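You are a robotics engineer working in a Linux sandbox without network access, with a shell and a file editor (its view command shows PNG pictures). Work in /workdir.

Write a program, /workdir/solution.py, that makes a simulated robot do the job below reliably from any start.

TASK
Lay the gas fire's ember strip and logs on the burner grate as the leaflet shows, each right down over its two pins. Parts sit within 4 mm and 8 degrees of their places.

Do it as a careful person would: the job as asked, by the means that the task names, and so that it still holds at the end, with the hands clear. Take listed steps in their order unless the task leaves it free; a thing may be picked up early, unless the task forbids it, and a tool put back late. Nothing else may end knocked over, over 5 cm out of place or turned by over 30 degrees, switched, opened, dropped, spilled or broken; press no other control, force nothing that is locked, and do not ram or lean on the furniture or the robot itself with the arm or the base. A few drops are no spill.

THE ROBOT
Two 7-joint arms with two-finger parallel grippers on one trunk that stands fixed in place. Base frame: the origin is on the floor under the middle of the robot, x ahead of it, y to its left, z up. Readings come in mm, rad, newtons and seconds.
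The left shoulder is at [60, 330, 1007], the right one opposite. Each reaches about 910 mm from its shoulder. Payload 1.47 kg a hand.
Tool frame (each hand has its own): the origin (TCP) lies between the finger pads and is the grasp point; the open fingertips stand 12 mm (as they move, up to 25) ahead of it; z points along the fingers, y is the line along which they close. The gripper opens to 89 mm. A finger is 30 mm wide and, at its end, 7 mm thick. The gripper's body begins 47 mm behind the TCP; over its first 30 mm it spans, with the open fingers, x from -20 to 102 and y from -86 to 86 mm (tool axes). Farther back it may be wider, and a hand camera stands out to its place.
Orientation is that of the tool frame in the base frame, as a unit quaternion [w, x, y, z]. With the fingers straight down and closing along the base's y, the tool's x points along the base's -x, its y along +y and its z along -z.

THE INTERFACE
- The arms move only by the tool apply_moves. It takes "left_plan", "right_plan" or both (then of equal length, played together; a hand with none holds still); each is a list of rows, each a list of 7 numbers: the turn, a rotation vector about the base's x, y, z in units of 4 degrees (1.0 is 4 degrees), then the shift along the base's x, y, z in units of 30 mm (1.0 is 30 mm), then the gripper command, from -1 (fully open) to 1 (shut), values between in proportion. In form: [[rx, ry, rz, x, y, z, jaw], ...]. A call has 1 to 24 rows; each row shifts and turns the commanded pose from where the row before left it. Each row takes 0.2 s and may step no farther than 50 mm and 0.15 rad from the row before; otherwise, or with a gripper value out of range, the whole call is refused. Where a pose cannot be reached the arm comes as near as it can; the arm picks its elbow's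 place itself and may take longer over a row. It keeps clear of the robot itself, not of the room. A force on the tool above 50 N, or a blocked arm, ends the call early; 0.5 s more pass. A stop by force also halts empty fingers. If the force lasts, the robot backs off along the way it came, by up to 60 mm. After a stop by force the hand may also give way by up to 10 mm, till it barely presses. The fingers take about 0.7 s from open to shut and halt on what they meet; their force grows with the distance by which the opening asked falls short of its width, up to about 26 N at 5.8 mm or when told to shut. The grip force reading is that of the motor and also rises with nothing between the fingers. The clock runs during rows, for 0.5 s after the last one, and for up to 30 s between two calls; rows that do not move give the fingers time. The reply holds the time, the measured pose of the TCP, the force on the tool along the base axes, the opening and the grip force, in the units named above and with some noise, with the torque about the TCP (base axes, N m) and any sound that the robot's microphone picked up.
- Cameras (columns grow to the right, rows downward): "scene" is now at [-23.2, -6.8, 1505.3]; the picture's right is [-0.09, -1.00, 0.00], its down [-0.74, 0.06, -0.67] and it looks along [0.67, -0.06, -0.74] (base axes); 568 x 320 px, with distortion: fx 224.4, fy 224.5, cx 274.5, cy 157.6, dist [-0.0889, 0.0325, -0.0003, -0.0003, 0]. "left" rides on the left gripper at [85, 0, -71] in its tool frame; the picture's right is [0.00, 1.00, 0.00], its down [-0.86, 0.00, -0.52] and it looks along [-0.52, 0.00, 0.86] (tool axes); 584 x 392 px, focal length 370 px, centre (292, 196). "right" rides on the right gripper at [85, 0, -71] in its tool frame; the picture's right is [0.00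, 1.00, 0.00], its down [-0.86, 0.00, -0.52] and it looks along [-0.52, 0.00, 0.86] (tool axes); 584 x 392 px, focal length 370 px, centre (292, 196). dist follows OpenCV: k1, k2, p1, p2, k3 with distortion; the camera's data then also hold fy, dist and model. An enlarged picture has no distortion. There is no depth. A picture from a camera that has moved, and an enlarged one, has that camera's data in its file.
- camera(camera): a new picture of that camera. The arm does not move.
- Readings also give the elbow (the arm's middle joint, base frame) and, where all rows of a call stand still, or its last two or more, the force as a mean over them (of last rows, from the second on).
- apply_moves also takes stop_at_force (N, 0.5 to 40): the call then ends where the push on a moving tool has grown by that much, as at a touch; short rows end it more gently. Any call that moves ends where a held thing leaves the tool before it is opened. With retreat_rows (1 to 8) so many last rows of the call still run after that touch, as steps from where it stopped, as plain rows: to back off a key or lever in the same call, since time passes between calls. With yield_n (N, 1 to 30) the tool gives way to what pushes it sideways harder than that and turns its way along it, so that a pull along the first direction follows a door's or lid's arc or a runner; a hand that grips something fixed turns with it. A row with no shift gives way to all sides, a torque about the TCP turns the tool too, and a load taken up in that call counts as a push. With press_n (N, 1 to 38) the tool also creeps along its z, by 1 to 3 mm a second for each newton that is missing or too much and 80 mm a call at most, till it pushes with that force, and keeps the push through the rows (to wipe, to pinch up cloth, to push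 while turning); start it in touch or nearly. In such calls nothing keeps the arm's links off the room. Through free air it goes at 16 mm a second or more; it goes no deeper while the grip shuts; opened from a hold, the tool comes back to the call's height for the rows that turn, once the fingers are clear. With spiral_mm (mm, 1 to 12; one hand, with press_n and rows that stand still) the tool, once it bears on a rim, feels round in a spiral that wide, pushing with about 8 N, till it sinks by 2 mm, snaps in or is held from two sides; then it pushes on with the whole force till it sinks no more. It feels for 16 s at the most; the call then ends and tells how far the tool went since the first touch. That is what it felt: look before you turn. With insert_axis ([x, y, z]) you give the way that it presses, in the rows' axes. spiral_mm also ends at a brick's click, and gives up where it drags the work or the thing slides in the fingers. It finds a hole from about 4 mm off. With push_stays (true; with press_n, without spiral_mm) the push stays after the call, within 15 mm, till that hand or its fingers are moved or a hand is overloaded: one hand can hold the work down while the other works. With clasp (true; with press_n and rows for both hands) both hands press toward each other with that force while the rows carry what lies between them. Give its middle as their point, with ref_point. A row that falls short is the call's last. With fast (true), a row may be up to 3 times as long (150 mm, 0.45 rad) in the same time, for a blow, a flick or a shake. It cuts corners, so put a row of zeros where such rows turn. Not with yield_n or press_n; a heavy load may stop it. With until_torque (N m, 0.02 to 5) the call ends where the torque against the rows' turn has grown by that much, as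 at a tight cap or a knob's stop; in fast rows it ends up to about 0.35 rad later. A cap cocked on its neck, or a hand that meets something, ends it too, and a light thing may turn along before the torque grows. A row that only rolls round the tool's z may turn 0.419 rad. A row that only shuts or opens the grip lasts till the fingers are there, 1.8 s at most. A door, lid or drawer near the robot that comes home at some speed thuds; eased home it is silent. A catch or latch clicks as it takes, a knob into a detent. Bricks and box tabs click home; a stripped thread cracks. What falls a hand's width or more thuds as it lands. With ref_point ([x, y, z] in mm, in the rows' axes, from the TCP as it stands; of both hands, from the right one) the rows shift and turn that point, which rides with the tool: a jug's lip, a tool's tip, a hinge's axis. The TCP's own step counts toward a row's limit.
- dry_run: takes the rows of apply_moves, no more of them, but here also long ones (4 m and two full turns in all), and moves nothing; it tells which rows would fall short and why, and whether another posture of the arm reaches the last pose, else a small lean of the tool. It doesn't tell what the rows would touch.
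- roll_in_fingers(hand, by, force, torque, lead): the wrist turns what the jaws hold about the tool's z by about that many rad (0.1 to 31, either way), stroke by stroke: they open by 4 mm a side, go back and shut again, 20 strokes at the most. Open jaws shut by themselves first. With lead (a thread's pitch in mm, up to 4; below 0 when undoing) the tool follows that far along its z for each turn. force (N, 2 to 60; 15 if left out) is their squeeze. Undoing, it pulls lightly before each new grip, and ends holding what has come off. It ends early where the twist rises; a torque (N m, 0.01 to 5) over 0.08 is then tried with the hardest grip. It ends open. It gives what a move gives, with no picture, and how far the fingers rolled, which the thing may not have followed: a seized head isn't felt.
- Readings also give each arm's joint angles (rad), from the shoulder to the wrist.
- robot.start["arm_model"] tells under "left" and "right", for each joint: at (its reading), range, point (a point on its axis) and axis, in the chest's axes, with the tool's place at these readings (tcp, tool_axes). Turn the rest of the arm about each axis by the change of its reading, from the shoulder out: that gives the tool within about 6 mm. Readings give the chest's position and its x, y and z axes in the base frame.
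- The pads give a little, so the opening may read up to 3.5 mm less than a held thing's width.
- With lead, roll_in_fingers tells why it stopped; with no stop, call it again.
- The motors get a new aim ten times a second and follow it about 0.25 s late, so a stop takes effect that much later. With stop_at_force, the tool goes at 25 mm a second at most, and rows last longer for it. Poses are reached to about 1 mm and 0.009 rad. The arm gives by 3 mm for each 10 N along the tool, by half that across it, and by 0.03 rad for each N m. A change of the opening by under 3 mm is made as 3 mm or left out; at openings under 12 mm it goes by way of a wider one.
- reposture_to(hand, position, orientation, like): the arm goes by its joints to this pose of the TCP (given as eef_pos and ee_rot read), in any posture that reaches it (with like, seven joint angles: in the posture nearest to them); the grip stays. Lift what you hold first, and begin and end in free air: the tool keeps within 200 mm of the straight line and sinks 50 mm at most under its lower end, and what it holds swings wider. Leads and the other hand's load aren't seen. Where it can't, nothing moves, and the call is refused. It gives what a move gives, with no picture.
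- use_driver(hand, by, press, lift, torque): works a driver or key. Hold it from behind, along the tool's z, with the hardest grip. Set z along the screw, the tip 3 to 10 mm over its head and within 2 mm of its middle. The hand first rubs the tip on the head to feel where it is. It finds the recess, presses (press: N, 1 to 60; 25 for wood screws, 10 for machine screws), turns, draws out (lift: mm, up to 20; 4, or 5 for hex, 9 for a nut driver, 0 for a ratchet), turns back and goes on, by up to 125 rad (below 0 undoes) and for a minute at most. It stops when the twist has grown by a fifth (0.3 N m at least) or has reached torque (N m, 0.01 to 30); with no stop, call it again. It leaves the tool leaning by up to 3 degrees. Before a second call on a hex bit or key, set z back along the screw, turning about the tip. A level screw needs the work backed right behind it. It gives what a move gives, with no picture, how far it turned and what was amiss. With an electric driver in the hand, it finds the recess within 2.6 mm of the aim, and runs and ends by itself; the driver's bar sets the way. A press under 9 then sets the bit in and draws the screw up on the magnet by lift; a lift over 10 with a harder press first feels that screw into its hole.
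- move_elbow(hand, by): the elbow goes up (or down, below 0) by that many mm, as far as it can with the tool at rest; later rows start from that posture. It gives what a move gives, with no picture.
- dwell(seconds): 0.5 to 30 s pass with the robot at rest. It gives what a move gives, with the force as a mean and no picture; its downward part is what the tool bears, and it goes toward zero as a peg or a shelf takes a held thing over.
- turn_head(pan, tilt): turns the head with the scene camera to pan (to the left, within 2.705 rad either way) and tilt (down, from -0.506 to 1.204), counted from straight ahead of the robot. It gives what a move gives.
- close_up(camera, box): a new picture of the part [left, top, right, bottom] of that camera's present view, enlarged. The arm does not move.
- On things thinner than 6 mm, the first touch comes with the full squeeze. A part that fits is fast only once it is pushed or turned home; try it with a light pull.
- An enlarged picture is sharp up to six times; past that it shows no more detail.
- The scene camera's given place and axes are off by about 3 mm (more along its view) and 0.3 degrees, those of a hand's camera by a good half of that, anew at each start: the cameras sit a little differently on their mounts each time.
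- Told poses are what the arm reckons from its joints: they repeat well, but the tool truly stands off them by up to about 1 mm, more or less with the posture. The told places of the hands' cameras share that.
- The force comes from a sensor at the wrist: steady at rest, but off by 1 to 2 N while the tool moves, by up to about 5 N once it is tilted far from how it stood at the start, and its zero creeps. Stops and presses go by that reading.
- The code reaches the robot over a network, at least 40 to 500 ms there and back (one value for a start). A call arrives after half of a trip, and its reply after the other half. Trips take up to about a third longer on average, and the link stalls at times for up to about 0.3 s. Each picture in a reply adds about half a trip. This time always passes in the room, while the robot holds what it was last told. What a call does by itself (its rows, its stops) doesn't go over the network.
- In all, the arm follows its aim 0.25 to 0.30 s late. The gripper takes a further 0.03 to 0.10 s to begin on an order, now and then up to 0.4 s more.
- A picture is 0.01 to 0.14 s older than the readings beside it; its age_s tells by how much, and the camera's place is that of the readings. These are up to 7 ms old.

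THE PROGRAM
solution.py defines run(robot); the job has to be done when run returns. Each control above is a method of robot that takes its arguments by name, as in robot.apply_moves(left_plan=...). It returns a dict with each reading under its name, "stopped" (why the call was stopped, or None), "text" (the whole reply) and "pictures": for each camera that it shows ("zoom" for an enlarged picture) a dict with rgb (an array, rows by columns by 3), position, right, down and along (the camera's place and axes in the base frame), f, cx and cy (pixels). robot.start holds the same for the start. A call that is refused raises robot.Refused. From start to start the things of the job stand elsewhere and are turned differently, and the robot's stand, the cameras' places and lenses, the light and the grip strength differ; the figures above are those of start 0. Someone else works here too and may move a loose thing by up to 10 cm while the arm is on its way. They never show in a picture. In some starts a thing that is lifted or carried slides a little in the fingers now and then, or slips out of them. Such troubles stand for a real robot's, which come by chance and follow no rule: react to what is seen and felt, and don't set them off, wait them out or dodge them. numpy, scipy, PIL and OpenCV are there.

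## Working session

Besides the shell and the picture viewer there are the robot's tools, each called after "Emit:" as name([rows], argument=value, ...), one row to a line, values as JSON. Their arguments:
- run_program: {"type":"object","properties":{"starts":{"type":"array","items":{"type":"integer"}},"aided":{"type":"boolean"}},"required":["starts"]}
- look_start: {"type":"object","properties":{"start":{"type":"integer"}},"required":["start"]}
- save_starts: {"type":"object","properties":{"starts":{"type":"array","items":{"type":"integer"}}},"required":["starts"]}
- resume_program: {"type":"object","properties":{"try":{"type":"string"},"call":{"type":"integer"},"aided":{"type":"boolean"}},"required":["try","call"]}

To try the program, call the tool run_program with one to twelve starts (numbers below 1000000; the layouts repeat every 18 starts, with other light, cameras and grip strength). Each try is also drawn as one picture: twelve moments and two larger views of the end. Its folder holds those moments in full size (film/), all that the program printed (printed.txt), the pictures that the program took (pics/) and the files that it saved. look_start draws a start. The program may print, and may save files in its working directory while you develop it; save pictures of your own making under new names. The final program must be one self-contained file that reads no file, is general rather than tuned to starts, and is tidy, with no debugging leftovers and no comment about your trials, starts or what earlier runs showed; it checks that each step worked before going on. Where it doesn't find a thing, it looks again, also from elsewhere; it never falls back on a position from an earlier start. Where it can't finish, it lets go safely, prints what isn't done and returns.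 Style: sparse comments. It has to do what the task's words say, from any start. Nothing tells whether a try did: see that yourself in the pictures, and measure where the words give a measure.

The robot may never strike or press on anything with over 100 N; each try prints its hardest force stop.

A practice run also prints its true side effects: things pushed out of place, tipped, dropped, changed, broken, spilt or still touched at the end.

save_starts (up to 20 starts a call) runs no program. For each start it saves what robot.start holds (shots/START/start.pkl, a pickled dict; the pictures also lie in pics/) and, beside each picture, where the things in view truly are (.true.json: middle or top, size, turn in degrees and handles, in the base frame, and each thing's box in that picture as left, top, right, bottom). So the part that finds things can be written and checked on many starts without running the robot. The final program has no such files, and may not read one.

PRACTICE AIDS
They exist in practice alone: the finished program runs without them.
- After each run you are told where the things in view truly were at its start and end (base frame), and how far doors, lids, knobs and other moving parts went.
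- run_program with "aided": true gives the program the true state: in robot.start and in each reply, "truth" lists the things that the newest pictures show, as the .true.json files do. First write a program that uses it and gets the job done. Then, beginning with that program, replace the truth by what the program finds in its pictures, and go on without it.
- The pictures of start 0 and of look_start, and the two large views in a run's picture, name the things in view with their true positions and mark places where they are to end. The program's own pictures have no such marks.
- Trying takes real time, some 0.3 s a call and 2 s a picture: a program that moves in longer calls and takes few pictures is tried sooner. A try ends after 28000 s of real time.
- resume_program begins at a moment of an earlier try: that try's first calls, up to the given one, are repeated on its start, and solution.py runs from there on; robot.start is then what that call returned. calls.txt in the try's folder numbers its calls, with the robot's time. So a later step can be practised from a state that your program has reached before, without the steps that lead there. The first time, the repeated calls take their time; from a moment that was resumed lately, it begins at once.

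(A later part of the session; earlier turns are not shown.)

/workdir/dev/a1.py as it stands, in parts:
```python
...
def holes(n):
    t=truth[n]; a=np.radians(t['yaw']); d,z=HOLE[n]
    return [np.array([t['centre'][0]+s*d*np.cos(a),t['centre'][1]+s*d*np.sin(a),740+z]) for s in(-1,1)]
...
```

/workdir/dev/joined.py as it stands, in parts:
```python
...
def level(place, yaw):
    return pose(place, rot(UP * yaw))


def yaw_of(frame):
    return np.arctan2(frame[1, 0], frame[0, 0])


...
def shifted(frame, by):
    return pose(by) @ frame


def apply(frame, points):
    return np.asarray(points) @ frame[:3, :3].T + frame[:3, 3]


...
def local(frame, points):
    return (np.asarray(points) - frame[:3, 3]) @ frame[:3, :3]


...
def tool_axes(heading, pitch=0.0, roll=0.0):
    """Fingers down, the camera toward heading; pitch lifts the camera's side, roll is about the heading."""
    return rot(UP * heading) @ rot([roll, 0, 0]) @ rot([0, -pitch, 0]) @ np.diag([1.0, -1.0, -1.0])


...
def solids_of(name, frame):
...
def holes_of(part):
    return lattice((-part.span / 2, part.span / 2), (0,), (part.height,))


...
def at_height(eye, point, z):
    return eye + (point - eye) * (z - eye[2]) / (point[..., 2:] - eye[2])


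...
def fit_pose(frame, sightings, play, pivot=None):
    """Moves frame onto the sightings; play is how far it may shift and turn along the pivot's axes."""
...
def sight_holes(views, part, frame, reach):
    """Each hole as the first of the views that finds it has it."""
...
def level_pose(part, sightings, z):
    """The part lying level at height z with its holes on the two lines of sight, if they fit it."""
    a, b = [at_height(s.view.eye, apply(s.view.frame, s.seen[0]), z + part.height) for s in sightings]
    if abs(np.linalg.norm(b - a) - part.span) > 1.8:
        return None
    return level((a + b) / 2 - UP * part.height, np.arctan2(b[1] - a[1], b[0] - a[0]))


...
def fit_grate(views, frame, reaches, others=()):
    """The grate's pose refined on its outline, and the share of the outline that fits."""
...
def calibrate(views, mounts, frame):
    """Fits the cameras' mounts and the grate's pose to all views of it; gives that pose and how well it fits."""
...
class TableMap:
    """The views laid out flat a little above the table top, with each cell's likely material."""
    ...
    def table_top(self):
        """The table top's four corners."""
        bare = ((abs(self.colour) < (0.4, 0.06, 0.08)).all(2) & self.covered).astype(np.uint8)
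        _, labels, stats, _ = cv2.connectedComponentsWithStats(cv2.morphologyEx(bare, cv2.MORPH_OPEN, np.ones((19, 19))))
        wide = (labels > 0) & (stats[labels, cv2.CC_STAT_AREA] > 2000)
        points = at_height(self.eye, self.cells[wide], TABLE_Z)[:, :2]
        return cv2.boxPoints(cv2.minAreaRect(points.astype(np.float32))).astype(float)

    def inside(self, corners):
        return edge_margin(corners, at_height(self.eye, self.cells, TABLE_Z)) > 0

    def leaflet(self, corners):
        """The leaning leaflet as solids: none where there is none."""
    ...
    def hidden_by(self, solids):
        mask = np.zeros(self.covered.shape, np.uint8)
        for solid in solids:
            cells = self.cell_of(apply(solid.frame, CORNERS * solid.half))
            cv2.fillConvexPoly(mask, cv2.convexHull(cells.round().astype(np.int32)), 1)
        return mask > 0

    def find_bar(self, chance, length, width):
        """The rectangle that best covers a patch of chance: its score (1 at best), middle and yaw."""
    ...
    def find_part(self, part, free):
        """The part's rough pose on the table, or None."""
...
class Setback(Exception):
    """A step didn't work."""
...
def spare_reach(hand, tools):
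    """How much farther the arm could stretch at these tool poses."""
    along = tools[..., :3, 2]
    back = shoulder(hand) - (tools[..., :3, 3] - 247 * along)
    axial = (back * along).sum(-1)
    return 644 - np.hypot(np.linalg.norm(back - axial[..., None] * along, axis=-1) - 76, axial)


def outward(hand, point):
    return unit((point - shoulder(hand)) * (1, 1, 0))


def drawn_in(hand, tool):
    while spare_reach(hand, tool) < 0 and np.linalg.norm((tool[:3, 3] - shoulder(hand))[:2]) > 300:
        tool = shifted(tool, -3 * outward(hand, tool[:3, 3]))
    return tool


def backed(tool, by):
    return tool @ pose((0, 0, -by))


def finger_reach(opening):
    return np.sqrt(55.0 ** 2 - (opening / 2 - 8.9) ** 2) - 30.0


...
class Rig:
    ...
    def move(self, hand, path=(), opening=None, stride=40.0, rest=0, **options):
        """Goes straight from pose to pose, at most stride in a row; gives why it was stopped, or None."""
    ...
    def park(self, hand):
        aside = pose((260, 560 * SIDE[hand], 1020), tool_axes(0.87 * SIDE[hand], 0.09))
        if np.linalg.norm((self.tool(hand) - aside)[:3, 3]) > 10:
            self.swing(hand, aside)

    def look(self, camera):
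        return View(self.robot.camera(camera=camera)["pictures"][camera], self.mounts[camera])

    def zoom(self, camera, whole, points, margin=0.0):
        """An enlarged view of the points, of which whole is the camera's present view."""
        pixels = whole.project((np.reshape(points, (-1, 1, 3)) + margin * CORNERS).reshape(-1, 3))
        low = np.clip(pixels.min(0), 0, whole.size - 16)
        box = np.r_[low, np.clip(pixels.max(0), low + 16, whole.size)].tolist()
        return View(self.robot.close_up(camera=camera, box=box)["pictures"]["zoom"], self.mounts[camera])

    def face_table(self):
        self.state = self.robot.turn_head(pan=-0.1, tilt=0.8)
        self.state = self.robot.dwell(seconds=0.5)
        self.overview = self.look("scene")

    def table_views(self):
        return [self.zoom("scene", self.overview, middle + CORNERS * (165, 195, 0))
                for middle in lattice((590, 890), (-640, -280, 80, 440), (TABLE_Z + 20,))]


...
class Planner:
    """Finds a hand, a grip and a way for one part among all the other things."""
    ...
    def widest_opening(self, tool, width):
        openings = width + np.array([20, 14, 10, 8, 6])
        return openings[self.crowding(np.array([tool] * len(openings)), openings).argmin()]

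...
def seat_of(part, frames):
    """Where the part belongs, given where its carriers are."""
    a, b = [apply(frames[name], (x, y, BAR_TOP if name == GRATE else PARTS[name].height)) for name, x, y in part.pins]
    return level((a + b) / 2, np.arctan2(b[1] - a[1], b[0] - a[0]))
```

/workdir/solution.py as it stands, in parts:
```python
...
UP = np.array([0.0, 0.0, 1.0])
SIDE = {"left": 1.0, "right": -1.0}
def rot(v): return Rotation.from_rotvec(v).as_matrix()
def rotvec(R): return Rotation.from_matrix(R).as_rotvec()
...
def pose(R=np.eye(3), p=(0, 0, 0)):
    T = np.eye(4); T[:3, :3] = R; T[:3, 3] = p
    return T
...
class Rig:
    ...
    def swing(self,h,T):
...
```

```bash
cd /workdir; cat > src/e_job.py <<'E'

# ---------------------------------------------------------------- the job

def gap(part, one, other):
    """How far apart two poses put the part's holes."""
    ends = np.vstack([holes_of(part), holes_of(part) * (1, 1, 0)])
    return np.linalg.norm(apply(one, ends) - apply(other, ends), axis=1).max()


class Job:
    def __init__(self, robot):
        self.rig = Rig(robot)
        self.frames, self.laid = {}, []
        self.table, self.leaflet = None, []

    def solids(self, but=None):
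        return self.leaflet + [solid for name, frame in self.frames.items() if name != but for solid in solids_of(name, frame)]

    def viewpoint(self, hand, point, far, spin, lean):
        """A tool pose whose camera looks at point, leaning outward by at least lean."""
        away = outward(hand, point)
        for lean in np.arange(lean, 1.2, 0.03):
            axes = rot(np.cross(away, UP) * lean) @ tool_axes(np.arctan2(away[1], away[0]) + spin, 0.544)
            tool = pose(point - axes @ apply(HAND_CAMERA, (0, 0, far)), axes)
            if spare_reach(hand, tool) > 15:
                break
        return tool

    def visit(self, hand, tool, **options):
        self.rig.swing(hand, tool)
        self.rig.go(hand, [tool], rest=2, **options)
        return self.rig.look(hand)

    def find_grate(self, views):
        plan = TableMap(views)
        self.table = plan.table_top()
        self.leaflet = plan.leaflet(self.table)
        free = plan.inside(self.table) & ~plan.hidden_by(self.leaflet)
        score, middle, yaw = plan.find_bar((plan.chance[GRATE] + plan.chance["charred log"]) * free, 365, 210)
        middle = at_height(plan.eye, middle, TABLE_Z + 28) - 28 * UP
        fits = [fit_grate(views, level(middle, yaw + turn), (14, 8, 4, 2)) for turn in (0, np.pi)]
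        frame, share = max(fits, key=lambda fit: fit[1])
        if share < 0.3:
            raise Setback("the grate is not in sight")
        return frame

    def prepare(self):
        rig = self.rig
        for hand in SIDE:
            rig.park(hand)
        rig.face_table()
        frame = self.find_grate(rig.table_views())
        middle = apply(frame, (0, -10, 45))
        views = [rig.zoom("scene", rig.overview, apply(frame, (x, -15, 45) + CORNERS * (105, 130, 30))) for x in (-90, 90)]
        for hand in SIDE:
            for spin, lean in ((0, 0.2), (1.4, 0.3), (2.3, 0.6), (-1.4, 0.6)):
                views.append(self.visit(hand, self.viewpoint(hand, middle, 370, spin * SIDE[hand], lean)))
                note("calib", rig, hand)  #DBG
            rig.park(hand)
        self.frames[GRATE], share = calibrate(views, rig.mounts, frame)
        say("mounts", {k: v * [1, 1, 1, 1e3, 1e3, 1e3] for k, v in rig.mounts.items()}, "share %.2f" % share, versus(GRATE, self.frames[GRATE]))  #DBG

    def survey(self):
        views = self.rig.table_views()
        plan = TableMap(views)
        free = plan.inside(self.table) & ~plan.hidden_by(self.leaflet + solids_of(GRATE, self.frames[GRATE]))
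        for name, part in PARTS.items():
            if name in self.laid:
                continue
            frame = None
            for reach in (5, 30):
                guess = self.frames.get(name) if reach == 5 else plan.find_part(part, free)
                if frame is None and guess is not None:
                    sightings = sight_holes(views, part, guess, reach)
                    if len(sightings) == 2:
                        frame = level_pose(part, sightings, guess[2, 3])
                if frame is not None:
                    break
            if frame is None:
                say("NOT FOUND", name, TRUE.get(name))  #DBG
                self.frames.pop(name, None)
            else:
                if name in self.frames and gap(part, frame, self.frames[name]) > 1: say("  moved", name, off(self.frames[name], frame))  #DBG
                self.frames[name] = frame

    def watch(self, part, frame, hand, reach):
        near = sight_holes([self.rig.look(hand)], part, frame, reach)
        whole = self.rig.zoom("scene", self.rig.overview, apply(frame, holes_of(part)), reach + 10)
        far = sight_holes([whole], part, frame, reach)
        say("     see", *[tell(s, frame) for s in near], "|", *[tell(s, frame) for s in far], "|", versus(part.name, frame))  #DBG
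        return near + far

    def take(self, part, errand, planner):
        rig, hand, grip, frame = self.rig, errand.hand, errand.grip, errand.start
        opening = planner.widest_opening(frame @ grip.tool, grip.width)
        lookout = drawn_in(hand, backed(frame @ grip.tool, 90))
        rig.swing(hand, lookout)
        rig.go(hand, [lookout], opening=opening, rest=2)
        note("lookout", rig, hand)  #DBG
        sightings = self.watch(part, frame, hand, 6)
        if not sightings:
            raise Setback(f"the {part.name} is no longer where it was")
        frame = fit_pose(frame, sightings, np.array([3, 3, 0, 0, 0, 1.5 / part.span]))[0]
        tool = frame @ grip.tool
        rig.go(hand, [backed(tool, 50)])
        rig.move(hand, [tool], stride=4, stop_at_force=5, rest=1)
        note("down", rig, hand)  #DBG
        if np.linalg.norm((rig.tool(hand) - tool)[:3, 3]) > 4:
            raise Setback(f"the fingers met something over the {part.name}")
        rig.move(hand, opening=0, rest=1)
        note("shut %.1f" % grip.width, rig, hand)  #DBG
        if abs(rig.opening(hand) - grip.width) > 6:
            raise Setback(f"the fingers missed the {part.name}")
        self.watch(part, frame, hand, 6)
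        return np.linalg.inv(rig.tool(hand)) @ frame

    def put(self, part, errand, planner, held):
        rig, hand, grip = self.rig, errand.hand, errand.grip
        seating = errand.goal[2, 3] > TABLE_Z + 10
        hover = shifted(errand.goal, UP * (PIN_HEIGHT * seating + 8))
        rig.go(hand, [frame @ grip.tool for frame in errand.path], stride=25, rest=2)
        note("carried", rig, hand)  #DBG
        for _ in range(4):
            frame = rig.tool(hand) @ held
            sightings = self.watch(part, frame, hand, 12)
            pivot = frame @ pose((apply(grip.tool, (0, 0, 15))[0], 0, part.height / 2))
            fitted = fit_pose(frame, sightings, np.array([2, 0.8, 0.8, 0.005, 0.01, 0.008]), pivot)[0]
            say("     fit", off(frame, fitted), "to hover", off(hover, fitted))  #DBG
            held = np.linalg.inv(rig.tool(hand)) @ fitted
            if gap(part, fitted, hover) < 0.8:
                break
            rig.go(hand, [hover @ np.linalg.inv(fitted) @ rig.aims[hand]], stride=5, rest=2)
            note("hover", rig, hand)  #DBG
        rig.move(hand, [shifted(rig.aims[hand], -UP * ((hover - errand.goal)[2, 3] + 1))], stride=2.5, stop_at_force=4, rest=2)
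        note("lowered", rig, hand)  #DBG
        frame = rig.tool(hand) @ held
        say("     at", off(errand.goal, frame))  #DBG
        self.watch(part, frame, hand, 12)
        rig.move(hand, opening=planner.widest_opening(rig.tool(hand), grip.width), rest=1)
        rig.go(hand, [drawn_in(hand, backed(rig.aims[hand], 70))], stride=15)
        self.frames[part.name] = errand.goal

    def seated(self, part):
        if part.name not in self.frames:
            return False
        seat = seat_of(part, self.frames)
        frame = min((self.frames[part.name], self.frames[part.name] @ HALF_TURN), key=lambda frame: gap(part, frame, seat))
        if gap(part, frame, seat) < 2.5:
            say("  SEATED", off(seat, frame), versus(part.name, frame))  #DBG
            self.frames[part.name] = frame
            return True
        return False

    def lay(self, part):
        for _ in range(3):
            if part.name not in self.frames:
                return False
            planner = Planner(part, self.solids(but=part.name), self.table, self.rig.overview.eye)
            errand = planner.errand(self.frames[part.name], seat_of(part, self.frames))
            if errand is None:
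                return False
            say(part.name, describe(part, errand))  #DBG
            try:
                self.put(part, errand, planner, self.take(part, errand, planner))
            except Setback as setback:
                print(setback)
                note("setback", self.rig, errand.hand)  #DBG
                self.rig.look(errand.hand)  #DBG
                self.rig.move(errand.hand, opening=errand.grip.width + 10, rest=1)
            self.rig.park(errand.hand)
            self.survey()
            if self.seated(part):
                self.laid.append(part.name)
                return True
        return False


def run(robot):
    robot = Spy(robot)  #DBG
    job = Job(robot)
    job.prepare()
    job.survey()
    for part in PARTS.values():
        if not job.lay(part):
            print("Not done:", ", ".join(name for name in PARTS if name not in job.laid))
            break
    robot.finish(job)  #DBG
E
cat > dev/dbg.py <<'E'


# ---- development aids
import pickle, time
np.set_printoptions(precision=1, suppress=True, linewidth=200)
TRUE = {}
LOG = open("log.txt", "w")
_print = print
def say(*a): _print(*a, file=LOG, flush=True)
def print(*a): _print(*a); say("!!", *a)
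def off(a, b):
    d = np.linalg.inv(a) @ b
    return "(%.1f %.1f %.1f|%.1f %.1f %.1f)" % (*d[:3, 3], *np.degrees(rotvec(d[:3, :3])))
def versus(name, frame):
    t = TRUE.get(name)
    if t is None: return ""
    c = apply(frame, (12.5, -17.4, 38) if name == GRATE else (0, 0, (PARTS[name].height + 19 * bool(PARTS[name].studs)) / 2))
    d = (np.array(t["centre"]) - c) @ frame[:3, :3]
    return "true(%.1f %.1f %.1f yaw %.1f tilt %s)" % (*d, (t["yaw"] - np.degrees(yaw_of(frame)) + 90) % 180 - 90, t.get("tilt"))
def tell(s, frame):
    e, p = local(frame, s.view.eye), local(frame, apply(s.view.frame, s.seen[0]))
    q = at_height(e, p, s.points[0][2]) - s.points[0]
    return "%+d:(%.1f %.1f)" % (np.sign(s.points[0][0]), q[0], q[1])
def note(tag, rig, hand):
    s = rig.state; t, a = rig.tool(hand), rig.aims[hand]
    extra = [l for l in s["text"].split("\n") if not l.startswith(("t:", "left_", "right_", "chest", "head")) and "joints allow" not in l and l.strip()]
    say("   #%d %s t%.0f" % (rig.robot.n, tag, s["t"]), "err", (t - a)[:3, 3], np.degrees(rotvec(t[:3, :3] @ a[:3, :3].T)), "F", s[hand + "_ft_force"], "o", s[hand + "_opening"], "q4,7", s[hand + "_joint angles"][3::3], s["stopped"] or "", extra or "")
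def describe(p, e):
    g = e.grip; z = g.tool[:3, 2]; x = g.tool[:3, 0]
    tip = g.tool[:3, 3] + z * finger_reach(g.width); t = (tip - (0, 0, p.height / 2))[1:] @ z[1:] / (z[1:] @ z[1:])
    return "%s cost %.1f f%+d o%+.0f p%+.0f r%+.0f d%.0f to %s %.0f" % (e.hand, e.cost, np.sign(x[0]), (tip - t * z)[0], np.degrees(np.arcsin(z[0] * np.sign(x[0]))), np.degrees(np.arctan2(z[1], -z[2])), t, e.goal[:3, 3], np.degrees(yaw_of(e.goal)))
class Spy:
    def __init__(self, robot):
        self.robot, self.start, self.Refused, self.n, self.shots, self.t0 = robot, robot.start, robot.Refused, 0, [], time.time()
        self.last = robot.start
    def __getattr__(self, name):
        def call(**kw):
            self.n += 1
            try: r = getattr(self.robot, name)(**kw)
            except self.Refused as e:
                say("   refused", name, e); raise
            for t in r.get("truth") or []: TRUE[t["name"]] = t
            if "t" in r: self.last = r
            for p in (r.get("pictures") or {}).values():
                p = dict(p); p["rgb"] = cv2.imencode(".png", np.asarray(p["rgb"], np.uint8))[1]
                p.update(n=self.n, cam=kw.get("camera"), truth=dict(TRUE), state={k: v for k, v in self.last.items() if k not in ("pictures", "text", "truth", "arm_model")})
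                with open("shots.bin", "ab") as f: pickle.dump(p, f)
            return r
        return call
    def finish(self, job):
        pickle.dump(dict(mounts=job.rig.mounts, frames=job.frames, laid=job.laid, table=job.table, leaflet=[tuple(s) for s in job.leaflet]), open("job.pkl", "wb"))
        print("laid", len(job.laid), "calls", self.n, "real %.0f" % (time.time() - self.t0))
E
cat > build.py <<'E'
import glob,sys
s=''.join(open(f).read() for f in sorted(glob.glob('/workdir/src/*.py')))
if sys.argv[1:]==['final']: s=''.join(l for l in s.splitlines(True) if '#DBG' not in l)
else: s+=open('/workdir/dev/dbg.py').read()+''.join(open(f).read() for f in sys.argv[1:])
compile(s,'solution.py','exec'); open('/workdir/solution.py','w').write(s); print(len(s.splitlines()),'lines')
E
python3 build.py; df -h /workdir | tail -1
```

```text
1084 lines
/dev/vda        252G  1.8G   80G   3% /
```

Emit:
run_program(starts=[1], aided=true)

```text
start 1: the program ran to its end; ended at 381 s after 311 calls; force stops 0; side effects: none; picture: runs/011_start1/film.png
truly, at the start (base frame, mm): burner grate middle [648.0, -125.0, 778.0], turned -89.0 degrees; ember strip middle [746.0, 244.0, 751.0], turned -7.0 degrees; long oak log middle [749.0, 133.0, 773.0], turned 1.0 degrees; charred log middle [627.0, -605.0, 773.0], turned 102.0 degrees; split log middle [640.0, -372.0, 773.0], turned 6.0 degrees; birch log middle [677.0, -472.0, 767.0], turned -1.0 degrees; grey log middle [575.0, 368.0, 767.0], turned -56.0 degrees; thin branch middle [916.0, -491.0, 753.0], turned 152.0 degrees
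truly, at the end (base frame, mm): burner grate middle [648.0, -125.0, 778.0], turned -89.0 degrees; ember strip middle [582.0, -114.0, 801.0], turned -89.0 degrees; long oak log middle [728.0, -110.0, 823.0], turned 91.0 degrees; charred log middle [629.0, 0.0, 823.0], turned -88.0 degrees; split log middle [634.0, -189.0, 823.0], turned 91.0 degrees; birch log middle [678.0, -30.0, 865.0], turned -31.0 degrees; grey log middle [681.0, -175.0, 865.0], turned 16.0 degrees; thin branch middle [679.0, -103.0, 887.0], turned 91.0 degrees
laid 7 calls 311 real 410
```

```bash
cd /workdir; cat runs/011_start1/log.txt; du -sh runs/011_start1
```

```text
   #18 calib t19 err [-0.1 -0.1 -0.9] [-0.1 -0.1  0.2] F [-0.1, -0.2, 0.0] o 88.8 q4,7 [1.995, 0.019]  
   #21 calib t24 err [-0.7  0.1  0.2] [-0.2 -0.1  0.1] F [-0.1, 0.1, 0.1] o 88.8 q4,7 [1.447, 1.962]  
   #24 calib t27 err [-0.1 -0.5  0.1] [-0.  -0.   0.1] F [0.0, 0.1, 0.1] o 88.8 q4,7 [1.539, 2.772]  
   #27 calib t35 err [-0.3  0.1  0.2] [-0.  -0.   0.1] F [-0.4, -0.5, 0.0] o 88.8 q4,7 [2.044, -2.55]  
   #31 calib t43 err [-0.2 -0.2  0.3] [ 0.1 -0.  -0. ] F [0.2, 0.0, 0.2] o 88.8 q4,7 [2.386, -0.016]  
   #34 calib t48 err [-0.6  0.2 -0.1] [-0.   0.2 -0.1] F [0.0, 0.0, 0.4] o 88.8 q4,7 [1.904, 2.101]  
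   #37 calib t51 err [0.1 0.1 0.5] [-0.  0.  0.] F [0.3, 0.2, 0.0] o 88.8 q4,7 [1.99, 2.855]  
   #40 calib t60 err [0.5 0.  0.1] [-0.   0.2 -0.1] F [0.2, 0.3, 0.3] o 88.8 q4,7 [2.398, -2.601]  
mounts {'scene': array([ 2.6,  4.9, -2.6,  6.8, -2.2, -0.6]), 'left': array([-0.6,  1. ,  2. , -4. ,  2.8,  0.2]), 'right': array([ 0.2,  0.5, -0.5,  0.4,  2.2,  0.3])} share 0.83 true(0.3 0.8 0.0 yaw -0.3 tilt 0)
ember strip left cost 2.3 f+1 o+25 p+10 r+0 d7 to [ 581.7 -113.6  790. ] -89
   #51 lookout t75 err [-0.1  0.9  0.6] [ 0.1 -0.   0.1] F [0.1, 0.2, 0.0] o 48.5 q4,7 [1.293, 0.024]  
     see -1:(-0.6 0.9) +1:(-0.8 0.7) | -1:(-0.4 -0.0) | true(-0.2 0.7 -0.0 yaw -0.1 tilt 0)
   #55 down t80 err [0.3 0.1 0.6] [ 0. -0. -0.] F [0.0, 0.1, 0.3] o 48.5 q4,7 [1.218, 0.026]  
   #56 shut 28.0 t82 err [0.3 0.1 0.5] [ 0. -0. -0.] F [0.0, 0.0, 0.5] o 27.7 q4,7 [1.218, 0.026]  
     see +1:(0.1 0.3) | -1:(0.1 -0.5) | true(0.4 0.1 -0.0 yaw -0.1 tilt 0)
   #60 carried t90 err [0.8 0.3 0.4] [-0.1  0.  -0.1] F [0.1, 0.1, -0.2] o 27.7 q4,7 [1.171, -0.756]  
     see +1:(0.1 -0.2) | -1:(0.0 -0.2) +1:(-0.4 -0.6) | true(-0.1 0.6 0.2 yaw -0.3 tilt 0)
     fit (-0.1 -0.1 -0.3|0.0 0.1 -0.0) to hover (-0.6 0.6 5.6|-0.1 -0.0 -0.0)
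   #63 hover t92 err [0.3 0.9 0.2] [-0.2  0.1 -0.1] F [0.0, 0.0, -0.4] o 27.7 q4,7 [1.183, -0.754]  
     see +1:(0.1 0.1) | -1:(0.2 0.2) +1:(-0.2 0.1) | true(-0.1 0.8 0.2 yaw -0.2 tilt 0)
     fit (-0.0 0.1 0.0|-0.0 0.1 0.0) to hover (-0.6 -0.4 -0.2|-0.1 0.0 -0.0)
   #66 lowered t97 err [0.3 0.4 1. ] [-0.2  0.1 -0.1] F [0.2, -0.4, -0.5] o 27.7 q4,7 [1.201, -0.752]  
     at (-0.1 -0.4 -0.4|-0.1 0.0 -0.0)
     see +1:(0.1 -0.5) | -1:(0.3 0.0) +1:(-0.2 0.2) | true(0.4 0.7 0.4 yaw -0.2 tilt 0)
  moved ember strip (0.1 -0.9 0.0|0.0 0.0 -0.2)
  SEATED (0.1 -0.9 0.0|0.0 0.0 -0.2) true(0.3 1.2 0.0 yaw -0.1 tilt 0)
long oak log right cost 4.8 f+1 o-12 p+30 r+6 d7 to [ 727.6 -110.4  790. ] 91
   #82 lookout t113 err [-0.6 -0.5 -0.5] [-0.1  0.1  0. ] F [0.2, -0.1, 0.3] o 73.9 q4,7 [1.241, 0.911]  
     see | -1:(-0.6 -0.0) | true(0.1 0.4 -0.5 yaw -0.1 tilt 0)
   #86 down t119 err [ 0.2 -0.4 -0.1] [-0.1  0.1  0. ] F [0.3, 0.2, 0.2] o 73.9 q4,7 [0.827, 0.859]  
   #87 shut 53.5 t121 err [ 0.1 -0.3 -0.1] [-0.2  0.1  0.1] F [-0.2, -0.2, 0.2] o 54.1 q4,7 [0.827, 0.859]  
     see | -1:(-0.0 -0.1) | true(0.6 0.3 0.5 yaw -0.1 tilt 0)
   #91 carried t129 err [-0.5  0.2 -0.2] [-0.2 -0.  -0.1] F [-0.4, 0.5, -3.7] o 54.1 q4,7 [0.935, -1.326]  
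     see | -1:(1.3 0.5) +1:(0.8 0.0) | true(1.2 -0.1 0.6 yaw -0.0 tilt 0)
     fit (1.0 0.0 -0.3|-0.0 -0.1 0.0) to hover (1.1 0.8 5.6|0.1 -0.1 -0.2)
   #94 hover t131 err [-0.3  0.9 -0.4] [-0.2  0.2  0.1] F [-0.4, 0.3, -4.0] o 54.1 q4,7 [0.915, -1.339]  
     see | -1:(-0.4 -0.3) +1:(-0.5 0.0) | true(-0.3 -0.2 0.7 yaw -0.5 tilt 0)
     fit (-0.4 -0.0 -0.0|0.0 0.0 0.0) to hover (0.2 -0.1 -0.3|0.2 0.1 0.2)
   #97 hover t133 err [-0.1  0.1 -0.4] [ 0.  -0.2 -0.1] F [-0.5, 0.5, -3.8] o 54.1 q4,7 [0.958, -1.337]  
     see | -1:(0.4 0.5) +1:(-0.0 0.2) | true(0.1 -0.1 0.5 yaw -0.1 tilt 0)
     fit (0.2 0.1 -0.2|-0.0 -0.1 0.0) to hover (-0.4 -0.4 -0.2|-0.4 -0.3 -0.2)
   #100 hover t135 err [-0.3  0.4 -0.8] [-0.2  0.2  0.3] F [-0.5, 0.4, -3.7] o 54.1 q4,7 [0.913, -1.335]  
     see | -1:(-0.2 -0.5) +1:(-0.1 -0.2) | true(0.1 -0.7 0.9 yaw -0.7 tilt 0)
     fit (-0.1 -0.1 0.1|0.0 0.0 0.0) to hover (0.1 0.5 -0.3|0.3 0.2 0.4)
   #103 hover t136 err [-0.4  0.6 -0.4] [-0.1 -0.1  0.1] F [-0.6, 0.3, -3.7] o 54.1 q4,7 [0.949, -1.333]  
   #104 lowered t140 err [-0.3  0.7  0.1] [-0.1 -0.1  0.1] F [-0.7, 0.5, -4.0] o 54.1 q4,7 [0.972, -1.349]  
     at (0.3 -0.3 -0.1|-0.3 -0.0 -0.2)
     see | -1:(0.1 -0.1) +1:(0.1 -0.2) | true(0.1 -0.2 0.6 yaw -0.1 tilt 0)
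  moved long oak log (0.4 0.2 0.0|0.0 0.0 -0.3)
  SEATED (-0.4 -0.2 0.0|0.0 0.0 -0.3) true(0.1 0.5 -0.5 yaw 0.0 tilt 0)
split log right cost 2.5 f+1 o-0 p-10 r+0 d7 to [ 633.3 -187.5  790. ] 91
   #120 lookout t156 err [-0.6  0.3 -0. ] [0.2 0.1 0.1] F [-0.3, 0.3, -0.5] o 66.7 q4,7 [1.342, -0.138]  
     see -1:(-0.1 -1.4) +1:(0.1 -0.9) | -1:(-0.0 -0.1) | true(0.4 -0.4 -0.5 yaw 0.6 tilt 0)
   #124 down t161 err [-0.4 -0.7 -0.4] [0.3 0.  0.1] F [-0.5, 0.4, -0.1] o 66.7 q4,7 [1.511, -0.14]  
   #125 shut 47.0 t163 err [-0.5 -0.5 -0.4] [0.3 0.  0.1] F [0.1, 0.2, -0.6] o 47.2 q4,7 [1.511, -0.138]  
     see +1:(0.1 0.0) | -1:(-0.3 0.9) | true(0.4 0.4 0.5 yaw -0.4 tilt 0)
   #129 carried t170 err [-0.6 -0.4 -0.9] [ 0.1  0.1 -0.1] F [-0.1, 0.0, -1.7] o 47.2 q4,7 [1.592, -1.089]  
     see +1:(0.0 -0.3) | -1:(1.1 0.1) +1:(0.6 0.4) | true(0.3 -0.7 0.0 yaw -0.1 tilt 0)
     fit (0.7 -0.2 -0.1|0.0 -0.1 0.1) to hover (0.9 0.8 5.4|-0.1 -0.2 -0.1)
   #132 hover t172 err [-0.3 -0.8 -0.2] [ 0.3 -0.  -0.2] F [0.0, 0.1, -2.0] o 47.2 q4,7 [1.592, -1.087]  
     see +1:(-0.1 -0.4) | -1:(0.6 0.5) +1:(0.2 0.9) | true(-0.1 -0.4 -0.2 yaw -0.1 tilt 0)
     fit (0.1 -0.1 -0.5|0.0 -0.0 -0.0) to hover (-0.2 -0.5 0.2|-0.1 -0.2 -0.1)
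   #135 hover t174 err [-0.  -1.  -0.1] [ 0.  -0.1  0.1] F [-0.2, 0.3, -1.5] o 47.2 q4,7 [1.588, -1.091]  
     see +1:(-0.5 -0.2) | -1:(0.3 0.0) +1:(0.1 0.6) | true(-0.3 -0.4 0.4 yaw 0.4 tilt 0)
     fit (0.0 -0.1 -0.1|0.0 -0.1 0.1) to hover (-0.3 -0.4 -0.0|-0.1 0.2 0.4)
   #138 hover t176 err [-0.4 -0.4 -0.3] [-0.2 -0.2  0.1] F [-0.3, 0.3, -1.9] o 47.2 q4,7 [1.59, -1.08]  
     see +1:(-0.4 -0.1) | -1:(0.5 0.3) +1:(0.4 0.8) | true(-0.1 -0.0 0.6 yaw -0.2 tilt 0)
     fit (0.3 0.0 -0.2|-0.0 -0.1 0.0) to hover (0.8 0.3 -0.3|-0.1 0.1 -0.0)
   #141 hover t178 err [ 0.3 -0.5 -0.2] [0.4 0.1 0. ] F [-0.1, 0.4, -2.0] o 47.2 q4,7 [1.581, -1.094]  
   #142 lowered t181 err [ 0.  -1.   0.5] [0.4 0.1 0. ] F [-0.1, 0.4, -1.7] o 47.2 q4,7 [1.604, -1.079]  
     at (-0.3 -0.1 -0.2|0.4 -0.5 -0.1)
     see +1:(-0.7 -0.4) | -1:(-0.3 -0.4) +1:(-0.1 0.7) | true(-0.9 -0.3 0.7 yaw -0.2 tilt 0)
  SEATED (0.7 -0.6 0.0|0.0 0.0 -0.1) true(0.8 1.2 -0.5 yaw -0.2 tilt 0)
charred log right cost 3.1 f+1 o+0 p+0 r+6 d10 to [629.2  -0.  790. ] 91
   #158 lookout t198 err [-0.9 -0.2  0.4] [-0.1  0.2  0.1] F [-0.3, 0.3, 0.0] o 67.7 q4,7 [1.609, 0.84]  
     see -1:(1.6 0.2) +1:(1.6 0.3) | -1:(0.1 0.0) +1:(-0.2 0.1) | true(1.3 0.1 -0.5 yaw -0.2 tilt 0)
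   #162 down t204 err [-0.4 -0.4  0.9] [-0.1  0.2  0.1] F [0.0, 0.4, 0.0] o 67.7 q4,7 [1.614, 0.833]  
   #163 shut 47.6 t206 err [-0.3 -0.4  1.2] [-0.   0.1  0. ] F [-0.9, 0.5, 0.7] o 47.9 q4,7 [1.614, 0.833]  
     see +1:(0.7 -0.2) | -1:(-0.8 -0.3) | true(0.4 -0.2 0.5 yaw -0.3 tilt 0)
   #168 carried t219 err [-0.5 -0.5  0.3] [-0.1  0.2 -0.3] F [-0.3, 0.2, -1.3] o 47.9 q4,7 [1.033, -0.89]  
     see +1:(0.8 -0.5) | -1:(1.3 0.5) +1:(1.2 0.7) | true(0.8 -0.7 0.4 yaw 0.0 tilt 0)
     fit (1.0 -0.1 -0.4|0.0 0.0 -0.1) to hover (0.2 1.0 4.8|0.3 0.1 -0.4)
   #171 hover t221 err [-0.4 -0.1  0.6] [ 0.1 -0.  -0. ] F [-0.3, 0.4, -0.9] o 47.9 q4,7 [1.059, -0.899]  
     see +1:(-0.8 0.1) | -1:(-0.2 0.3) +1:(-0.4 0.7) | true(-0.3 0.3 0.3 yaw 0.5 tilt 0)
     fit (-0.4 0.1 -0.1|-0.0 -0.0 0.0) to hover (0.1 -0.1 0.1|-0.2 -0.2 0.3)
   #174 lowered t225 err [-0.2 -0.3  1. ] [ 0.1 -0.  -0.2] F [-0.1, 0.4, -0.6] o 47.9 q4,7 [1.091, -0.88]  
     at (-0.1 -0.3 -0.5|-0.2 -0.2 0.1)
     see +1:(0.0 -0.1) | -1:(0.5 -0.1) +1:(0.3 0.5) | true(0.3 -0.7 1.0 yaw 0.6 tilt 0)
  moved charred log (0.2 0.9 0.0|0.0 0.0 0.7)
  SEATED (-0.2 -0.9 0.0|0.0 0.0 0.7) true(0.2 0.7 -0.5 yaw 0.0 tilt 0)
grey log left cost 3.9 f+1 o-12 p+30 r-6 d5 to [ 680.5 -174.1  838. ] 16
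   #190 lookout t241 err [-0.3 -0.2 -0.1] [ 0.1 -0.   0. ] F [-0.4, -0.1, 0.1] o 59.7 q4,7 [2.131, -1.836]  
     see -1:(-0.7 0.5) +1:(-0.9 0.0) | -1:(0.0 0.0) +1:(-0.3 0.1) | true(-0.2 1.2 -0.5 yaw 0.1 tilt 0)
   #194 down t246 err [ 0.2 -0.1  1. ] [ 0.1 -0.1  0. ] F [-0.1, 0.0, 0.3] o 59.7 q4,7 [2.128, -1.911]  
   #195 shut 39.4 t248 err [ 0.1 -0.   1.1] [ 0.1 -0.1  0. ] F [-0.9, -0.5, 3.3] o 39.9 q4,7 [2.129, -1.911]  
     see +1:(-0.7 0.2) | +1:(0.3 0.0) | true(0.3 1.0 0.5 yaw 0.3 tilt 0)
   #199 carried t258 err [0.4 0.3 0.9] [ 0.1  0.  -0.1] F [-0.2, -0.2, -0.6] o 39.9 q4,7 [0.726, 1.075]  
     see +1:(-0.4 0.4) | | true(0.0 -0.2 -0.3 yaw -0.4 tilt 0)
     fit (-0.3 0.2 -0.1|-0.0 0.0 0.1) to hover (0.2 0.3 5.8|-0.0 -0.1 -0.0)
   #202 hover t260 err [0.2 0.1 0.4] [ 0.1 -0.  -0.1] F [0.0, -0.3, -0.5] o 39.9 q4,7 [0.731, 1.079]  
     see +1:(0.2 -0.2) | | true(-0.5 -0.6 -0.1 yaw -0.5 tilt 0)
     fit (0.1 -0.1 -0.0|0.0 0.0 -0.0) to hover (-0.1 -0.3 -0.4|-0.0 -0.1 -0.1)
   #205 lowered t264 err [0.4 0.3 1.8] [ 0.2 -0.  -0.1] F [1.1, 0.7, 1.7] o 39.9 q4,7 [0.784, 1.091]  
     at (0.2 -0.1 -0.0|0.1 -0.1 -0.0)
     see +1:(-0.4 -0.1) | | true(-0.9 -0.6 0.5 yaw -0.5 tilt 0)
  moved grey log (-1.1 -0.6 0.0|0.0 0.0 -0.4)
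  SEATED (-1.1 -0.6 0.0|0.0 0.0 -0.4) true(1.3 -0.4 -0.5 yaw -0.1 tilt 0)
birch log right cost 1.9 f+1 o+0 p+0 r+0 d13 to [677.5 -29.9 838. ] -31
   #221 lookout t279 err [-0.3  0.3 -0.5] [-0.2  0.   0.2] F [0.0, 0.3, 0.0] o 58.1 q4,7 [1.438, -0.201]  
     see -1:(0.3 -1.2) +1:(0.4 -1.1) | -1:(0.2 -0.1) +1:(0.5 -0.4) | true(0.9 -0.9 -0.5 yaw 0.4 tilt 0)
   #225 down t284 err [ 0.5 -0.5  0.6] [-0.2 -0.1  0.2] F [-0.1, 0.2, 0.6] o 58.1 q4,7 [1.482, -0.202]  
   #226 shut 39.0 t286 err [-0.4 -0.8  0.9] [-0.2 -0.1  0.2] F [-0.1, 0.6, 0.2] o 39.3 q4,7 [1.487, -0.202]  
     see +1:(-0.9 -0.5) | -1:(-0.9 0.5) | true(-0.5 -0.1 0.5 yaw 0.4 tilt 0)
   #230 carried t294 err [0.9 0.9 0.3] [-0.1 -0.1 -0.2] F [-0.6, 0.3, -1.0] o 39.3 q4,7 [0.915, 1.009]  
     see +1:(-1.0 -0.7) | -1:(-1.7 -1.5) | true(-0.7 -1.0 0.1 yaw -0.2 tilt 0)
     fit (-0.8 -0.8 -0.3|0.0 -0.2 0.1) to hover (-0.1 1.4 5.1|0.2 -0.3 -0.3)
   #233 hover t296 err [1.2 1.  0.5] [-0.1  0.1  0. ] F [0.0, 0.2, -0.8] o 39.3 q4,7 [0.913, 0.997]  
     see +1:(0.1 -0.1) | -1:(-0.5 -0.5) | true(0.4 -0.1 0.3 yaw 0.2 tilt 1)
     fit (0.0 -0.2 -0.3|0.0 -0.1 0.0) to hover (0.1 0.1 -0.1|-0.1 0.0 0.2)
   #236 lowered t300 err [1.  0.9 1.4] [-0.1  0.1  0. ] F [-0.2, 0.1, -0.5] o 39.3 q4,7 [0.974, 0.997]  
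     at (-0.0 -0.1 -0.2|-0.1 0.0 0.2)
     see +1:(0.3 0.2) | -1:(0.2 0.2) | true(0.5 0.3 0.7 yaw 0.2 tilt 1)
  SEATED (-0.8 -0.3 0.0|0.0 0.0 0.2) true(1.3 0.5 -0.5 yaw 0.2 tilt 0)
thin branch right cost 4.1 f+1 o-55 p+30 r+0 d1 to [ 740. -500.  740.] -30
   #252 lookout t319 err [-0.3 -0.1  0.5] [-0.1  0.   0.1] F [0.0, 0.2, 0.3] o 49.2 q4,7 [1.295, 0.571]  
     see -1:(-0.6 -0.7) | -1:(-0.3 -0.0) | true(-0.7 -0.8 0.0 yaw 0.3 tilt 0)
   #256 down t324 err [ 0.1 -0.4  1.1] [-0.1  0.  -0. ] F [0.4, 0.0, 0.3] o 49.2 q4,7 [0.908, 0.532]  
   #257 shut 29.0 t325 err [-0.  -0.3  1.1] [-0.1  0.1 -0.1] F [-0.2, 0.4, 0.6] o 28.4 q4,7 [0.909, 0.532]  
     see -1:(0.2 -0.6) | | true(-0.2 -0.5 0.0 yaw 0.3 tilt 0)
   #260 carried t330 err [-0.5  0.1  0.7] [ 0.  -0.  -0.1] F [0.3, 0.3, -0.3] o 28.4 q4,7 [1.986, 0.656]  
     see -1:(-0.1 -0.2) | | true(0.6 -0.1 -0.2 yaw 0.1 tilt 0)
     fit (-0.1 -0.1 0.0|0.0 -0.0 0.0) to hover (-0.6 -0.1 4.2|0.1 -0.1 -0.0)
   #263 hover t331 err [-0.6  0.5  0.5] [ 0.1 -0.2 -0.2] F [0.3, 0.0, -0.3] o 28.4 q4,7 [1.981, 0.658]  
     see -1:(0.3 -0.2) | | true(0.2 -0.3 0.1 yaw 0.0 tilt 0)
     fit (0.3 -0.1 -0.0|0.0 0.0 0.0) to hover (0.1 0.2 -0.1|0.1 -0.1 -0.0)
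   #266 lowered t334 err [-0.4  0.5  1.7] [ 0.1 -0.2 -0.2] F [0.5, -0.3, 1.3] o 28.4 q4,7 [1.977, 0.661]  
     at (0.3 0.3 0.1|0.1 -0.1 -0.0)
     see -1:(-0.0 -0.1) | | true(-0.3 -0.2 -0.1 yaw 0.0 tilt 0)
  moved thin branch (-0.6 1.1 0.0|0.0 0.0 -0.1)
thin branch right cost 2.3 f+1 o+0 p+0 r+0 d10 to [ 678.1 -102.4  874. ] -89
   #282 lookout t349 err [ 0.4 -0.1  0.1] [ 0.2 -0.2 -0.2] F [0.0, 0.2, -0.1] o 48.8 q4,7 [0.855, 0.281]  
     see -1:(0.4 -0.8) | -1:(-0.4 -0.1) +1:(0.2 -0.1) | true(0.6 -1.1 0.0 yaw 0.1 tilt 0)
   #286 down t354 err [0.2 0.5 0.9] [ 0.2 -0.2 -0.3] F [-0.1, 0.2, -0.1] o 48.8 q4,7 [0.949, 0.281]  
   #287 shut 29.0 t356 err [0.2 0.6 1. ] [ 0.2 -0.2 -0.3] F [-0.1, 0.6, 0.0] o 28.4 q4,7 [0.951, 0.281]  
     see +1:(0.4 0.4) | -1:(-0.3 1.5) | true(0.8 0.6 0.0 yaw -0.0 tilt 0)
   #291 carried t364 err [0.1 0.9 0.5] [-0.2  0.2  0. ] F [-0.2, 0.2, -0.5] o 28.4 q4,7 [1.101, 1.864]  
     see +1:(0.2 0.2) | -1:(0.4 -0.1) +1:(-0.0 -0.7) | true(0.4 0.5 0.5 yaw -0.5 tilt 1)
     fit (0.2 0.1 -0.2|-0.0 0.1 0.0) to hover (-0.6 -0.7 5.3|-0.4 0.0 0.4)
   #294 hover t366 err [-0.2  1.3  0.8] [-0.1  0.1 -0.2] F [-0.5, 0.3, -0.3] o 28.4 q4,7 [1.129, 1.873]  
     see +1:(-0.1 0.3) | -1:(0.1 -0.3) +1:(-0.3 -0.2) | true(0.1 1.1 0.7 yaw 0.0 tilt 0)
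     fit (-0.1 0.1 -0.2|-0.0 0.0 0.1) to hover (-0.5 -0.1 0.1|0.1 0.0 -0.1)
   #297 lowered t370 err [0.4 1.3 1.1] [-0.1  0.  -0.2] F [0.3, 0.4, -0.2] o 28.4 q4,7 [1.187, 1.871]  
     at (-0.6 0.5 -0.6|0.1 0.1 -0.1)
     see +1:(0.0 -0.2) | -1:(0.2 0.2) +1:(-0.0 0.1) | true(0.2 0.4 0.6 yaw -0.1 tilt 0)
  SEATED (-0.0 -0.3 0.0|0.0 0.0 -0.3) true(0.6 1.2 0.0 yaw 0.1 tilt 0)
!! laid 7 calls 311 real 410
82M	runs/011_start1
```

View /workdir/runs/011_start1/film.png

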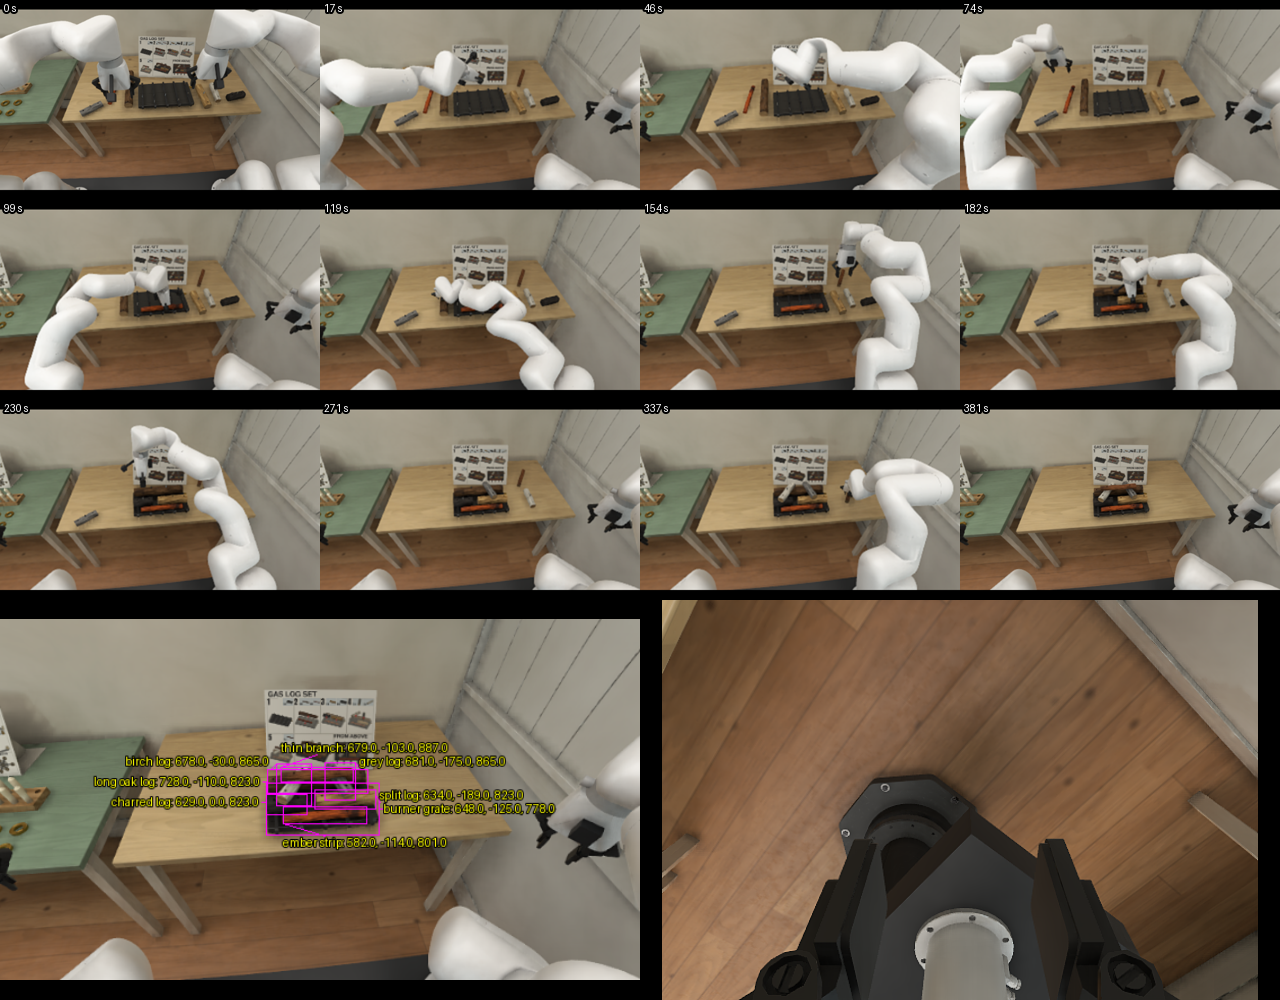

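```bash
cd /workdir; python3 - <<'E'
s=open('src/e_job.py').read()
s=s.replace("for _ in range(4):\n            frame = rig.tool","for _ in range(3):\n            frame = rig.tool").replace("gap(part, fitted, hover) < 0.8","gap(part, fitted, hover) < 1.1")
s=s.replace("    def lay(self, part):\n        for _ in range(3):","    def lay(self, part):\n        for _ in range(4):")
open('src/e_job.py','w').write(s)
E
python3 build.py
```

```text
1084 lines
```

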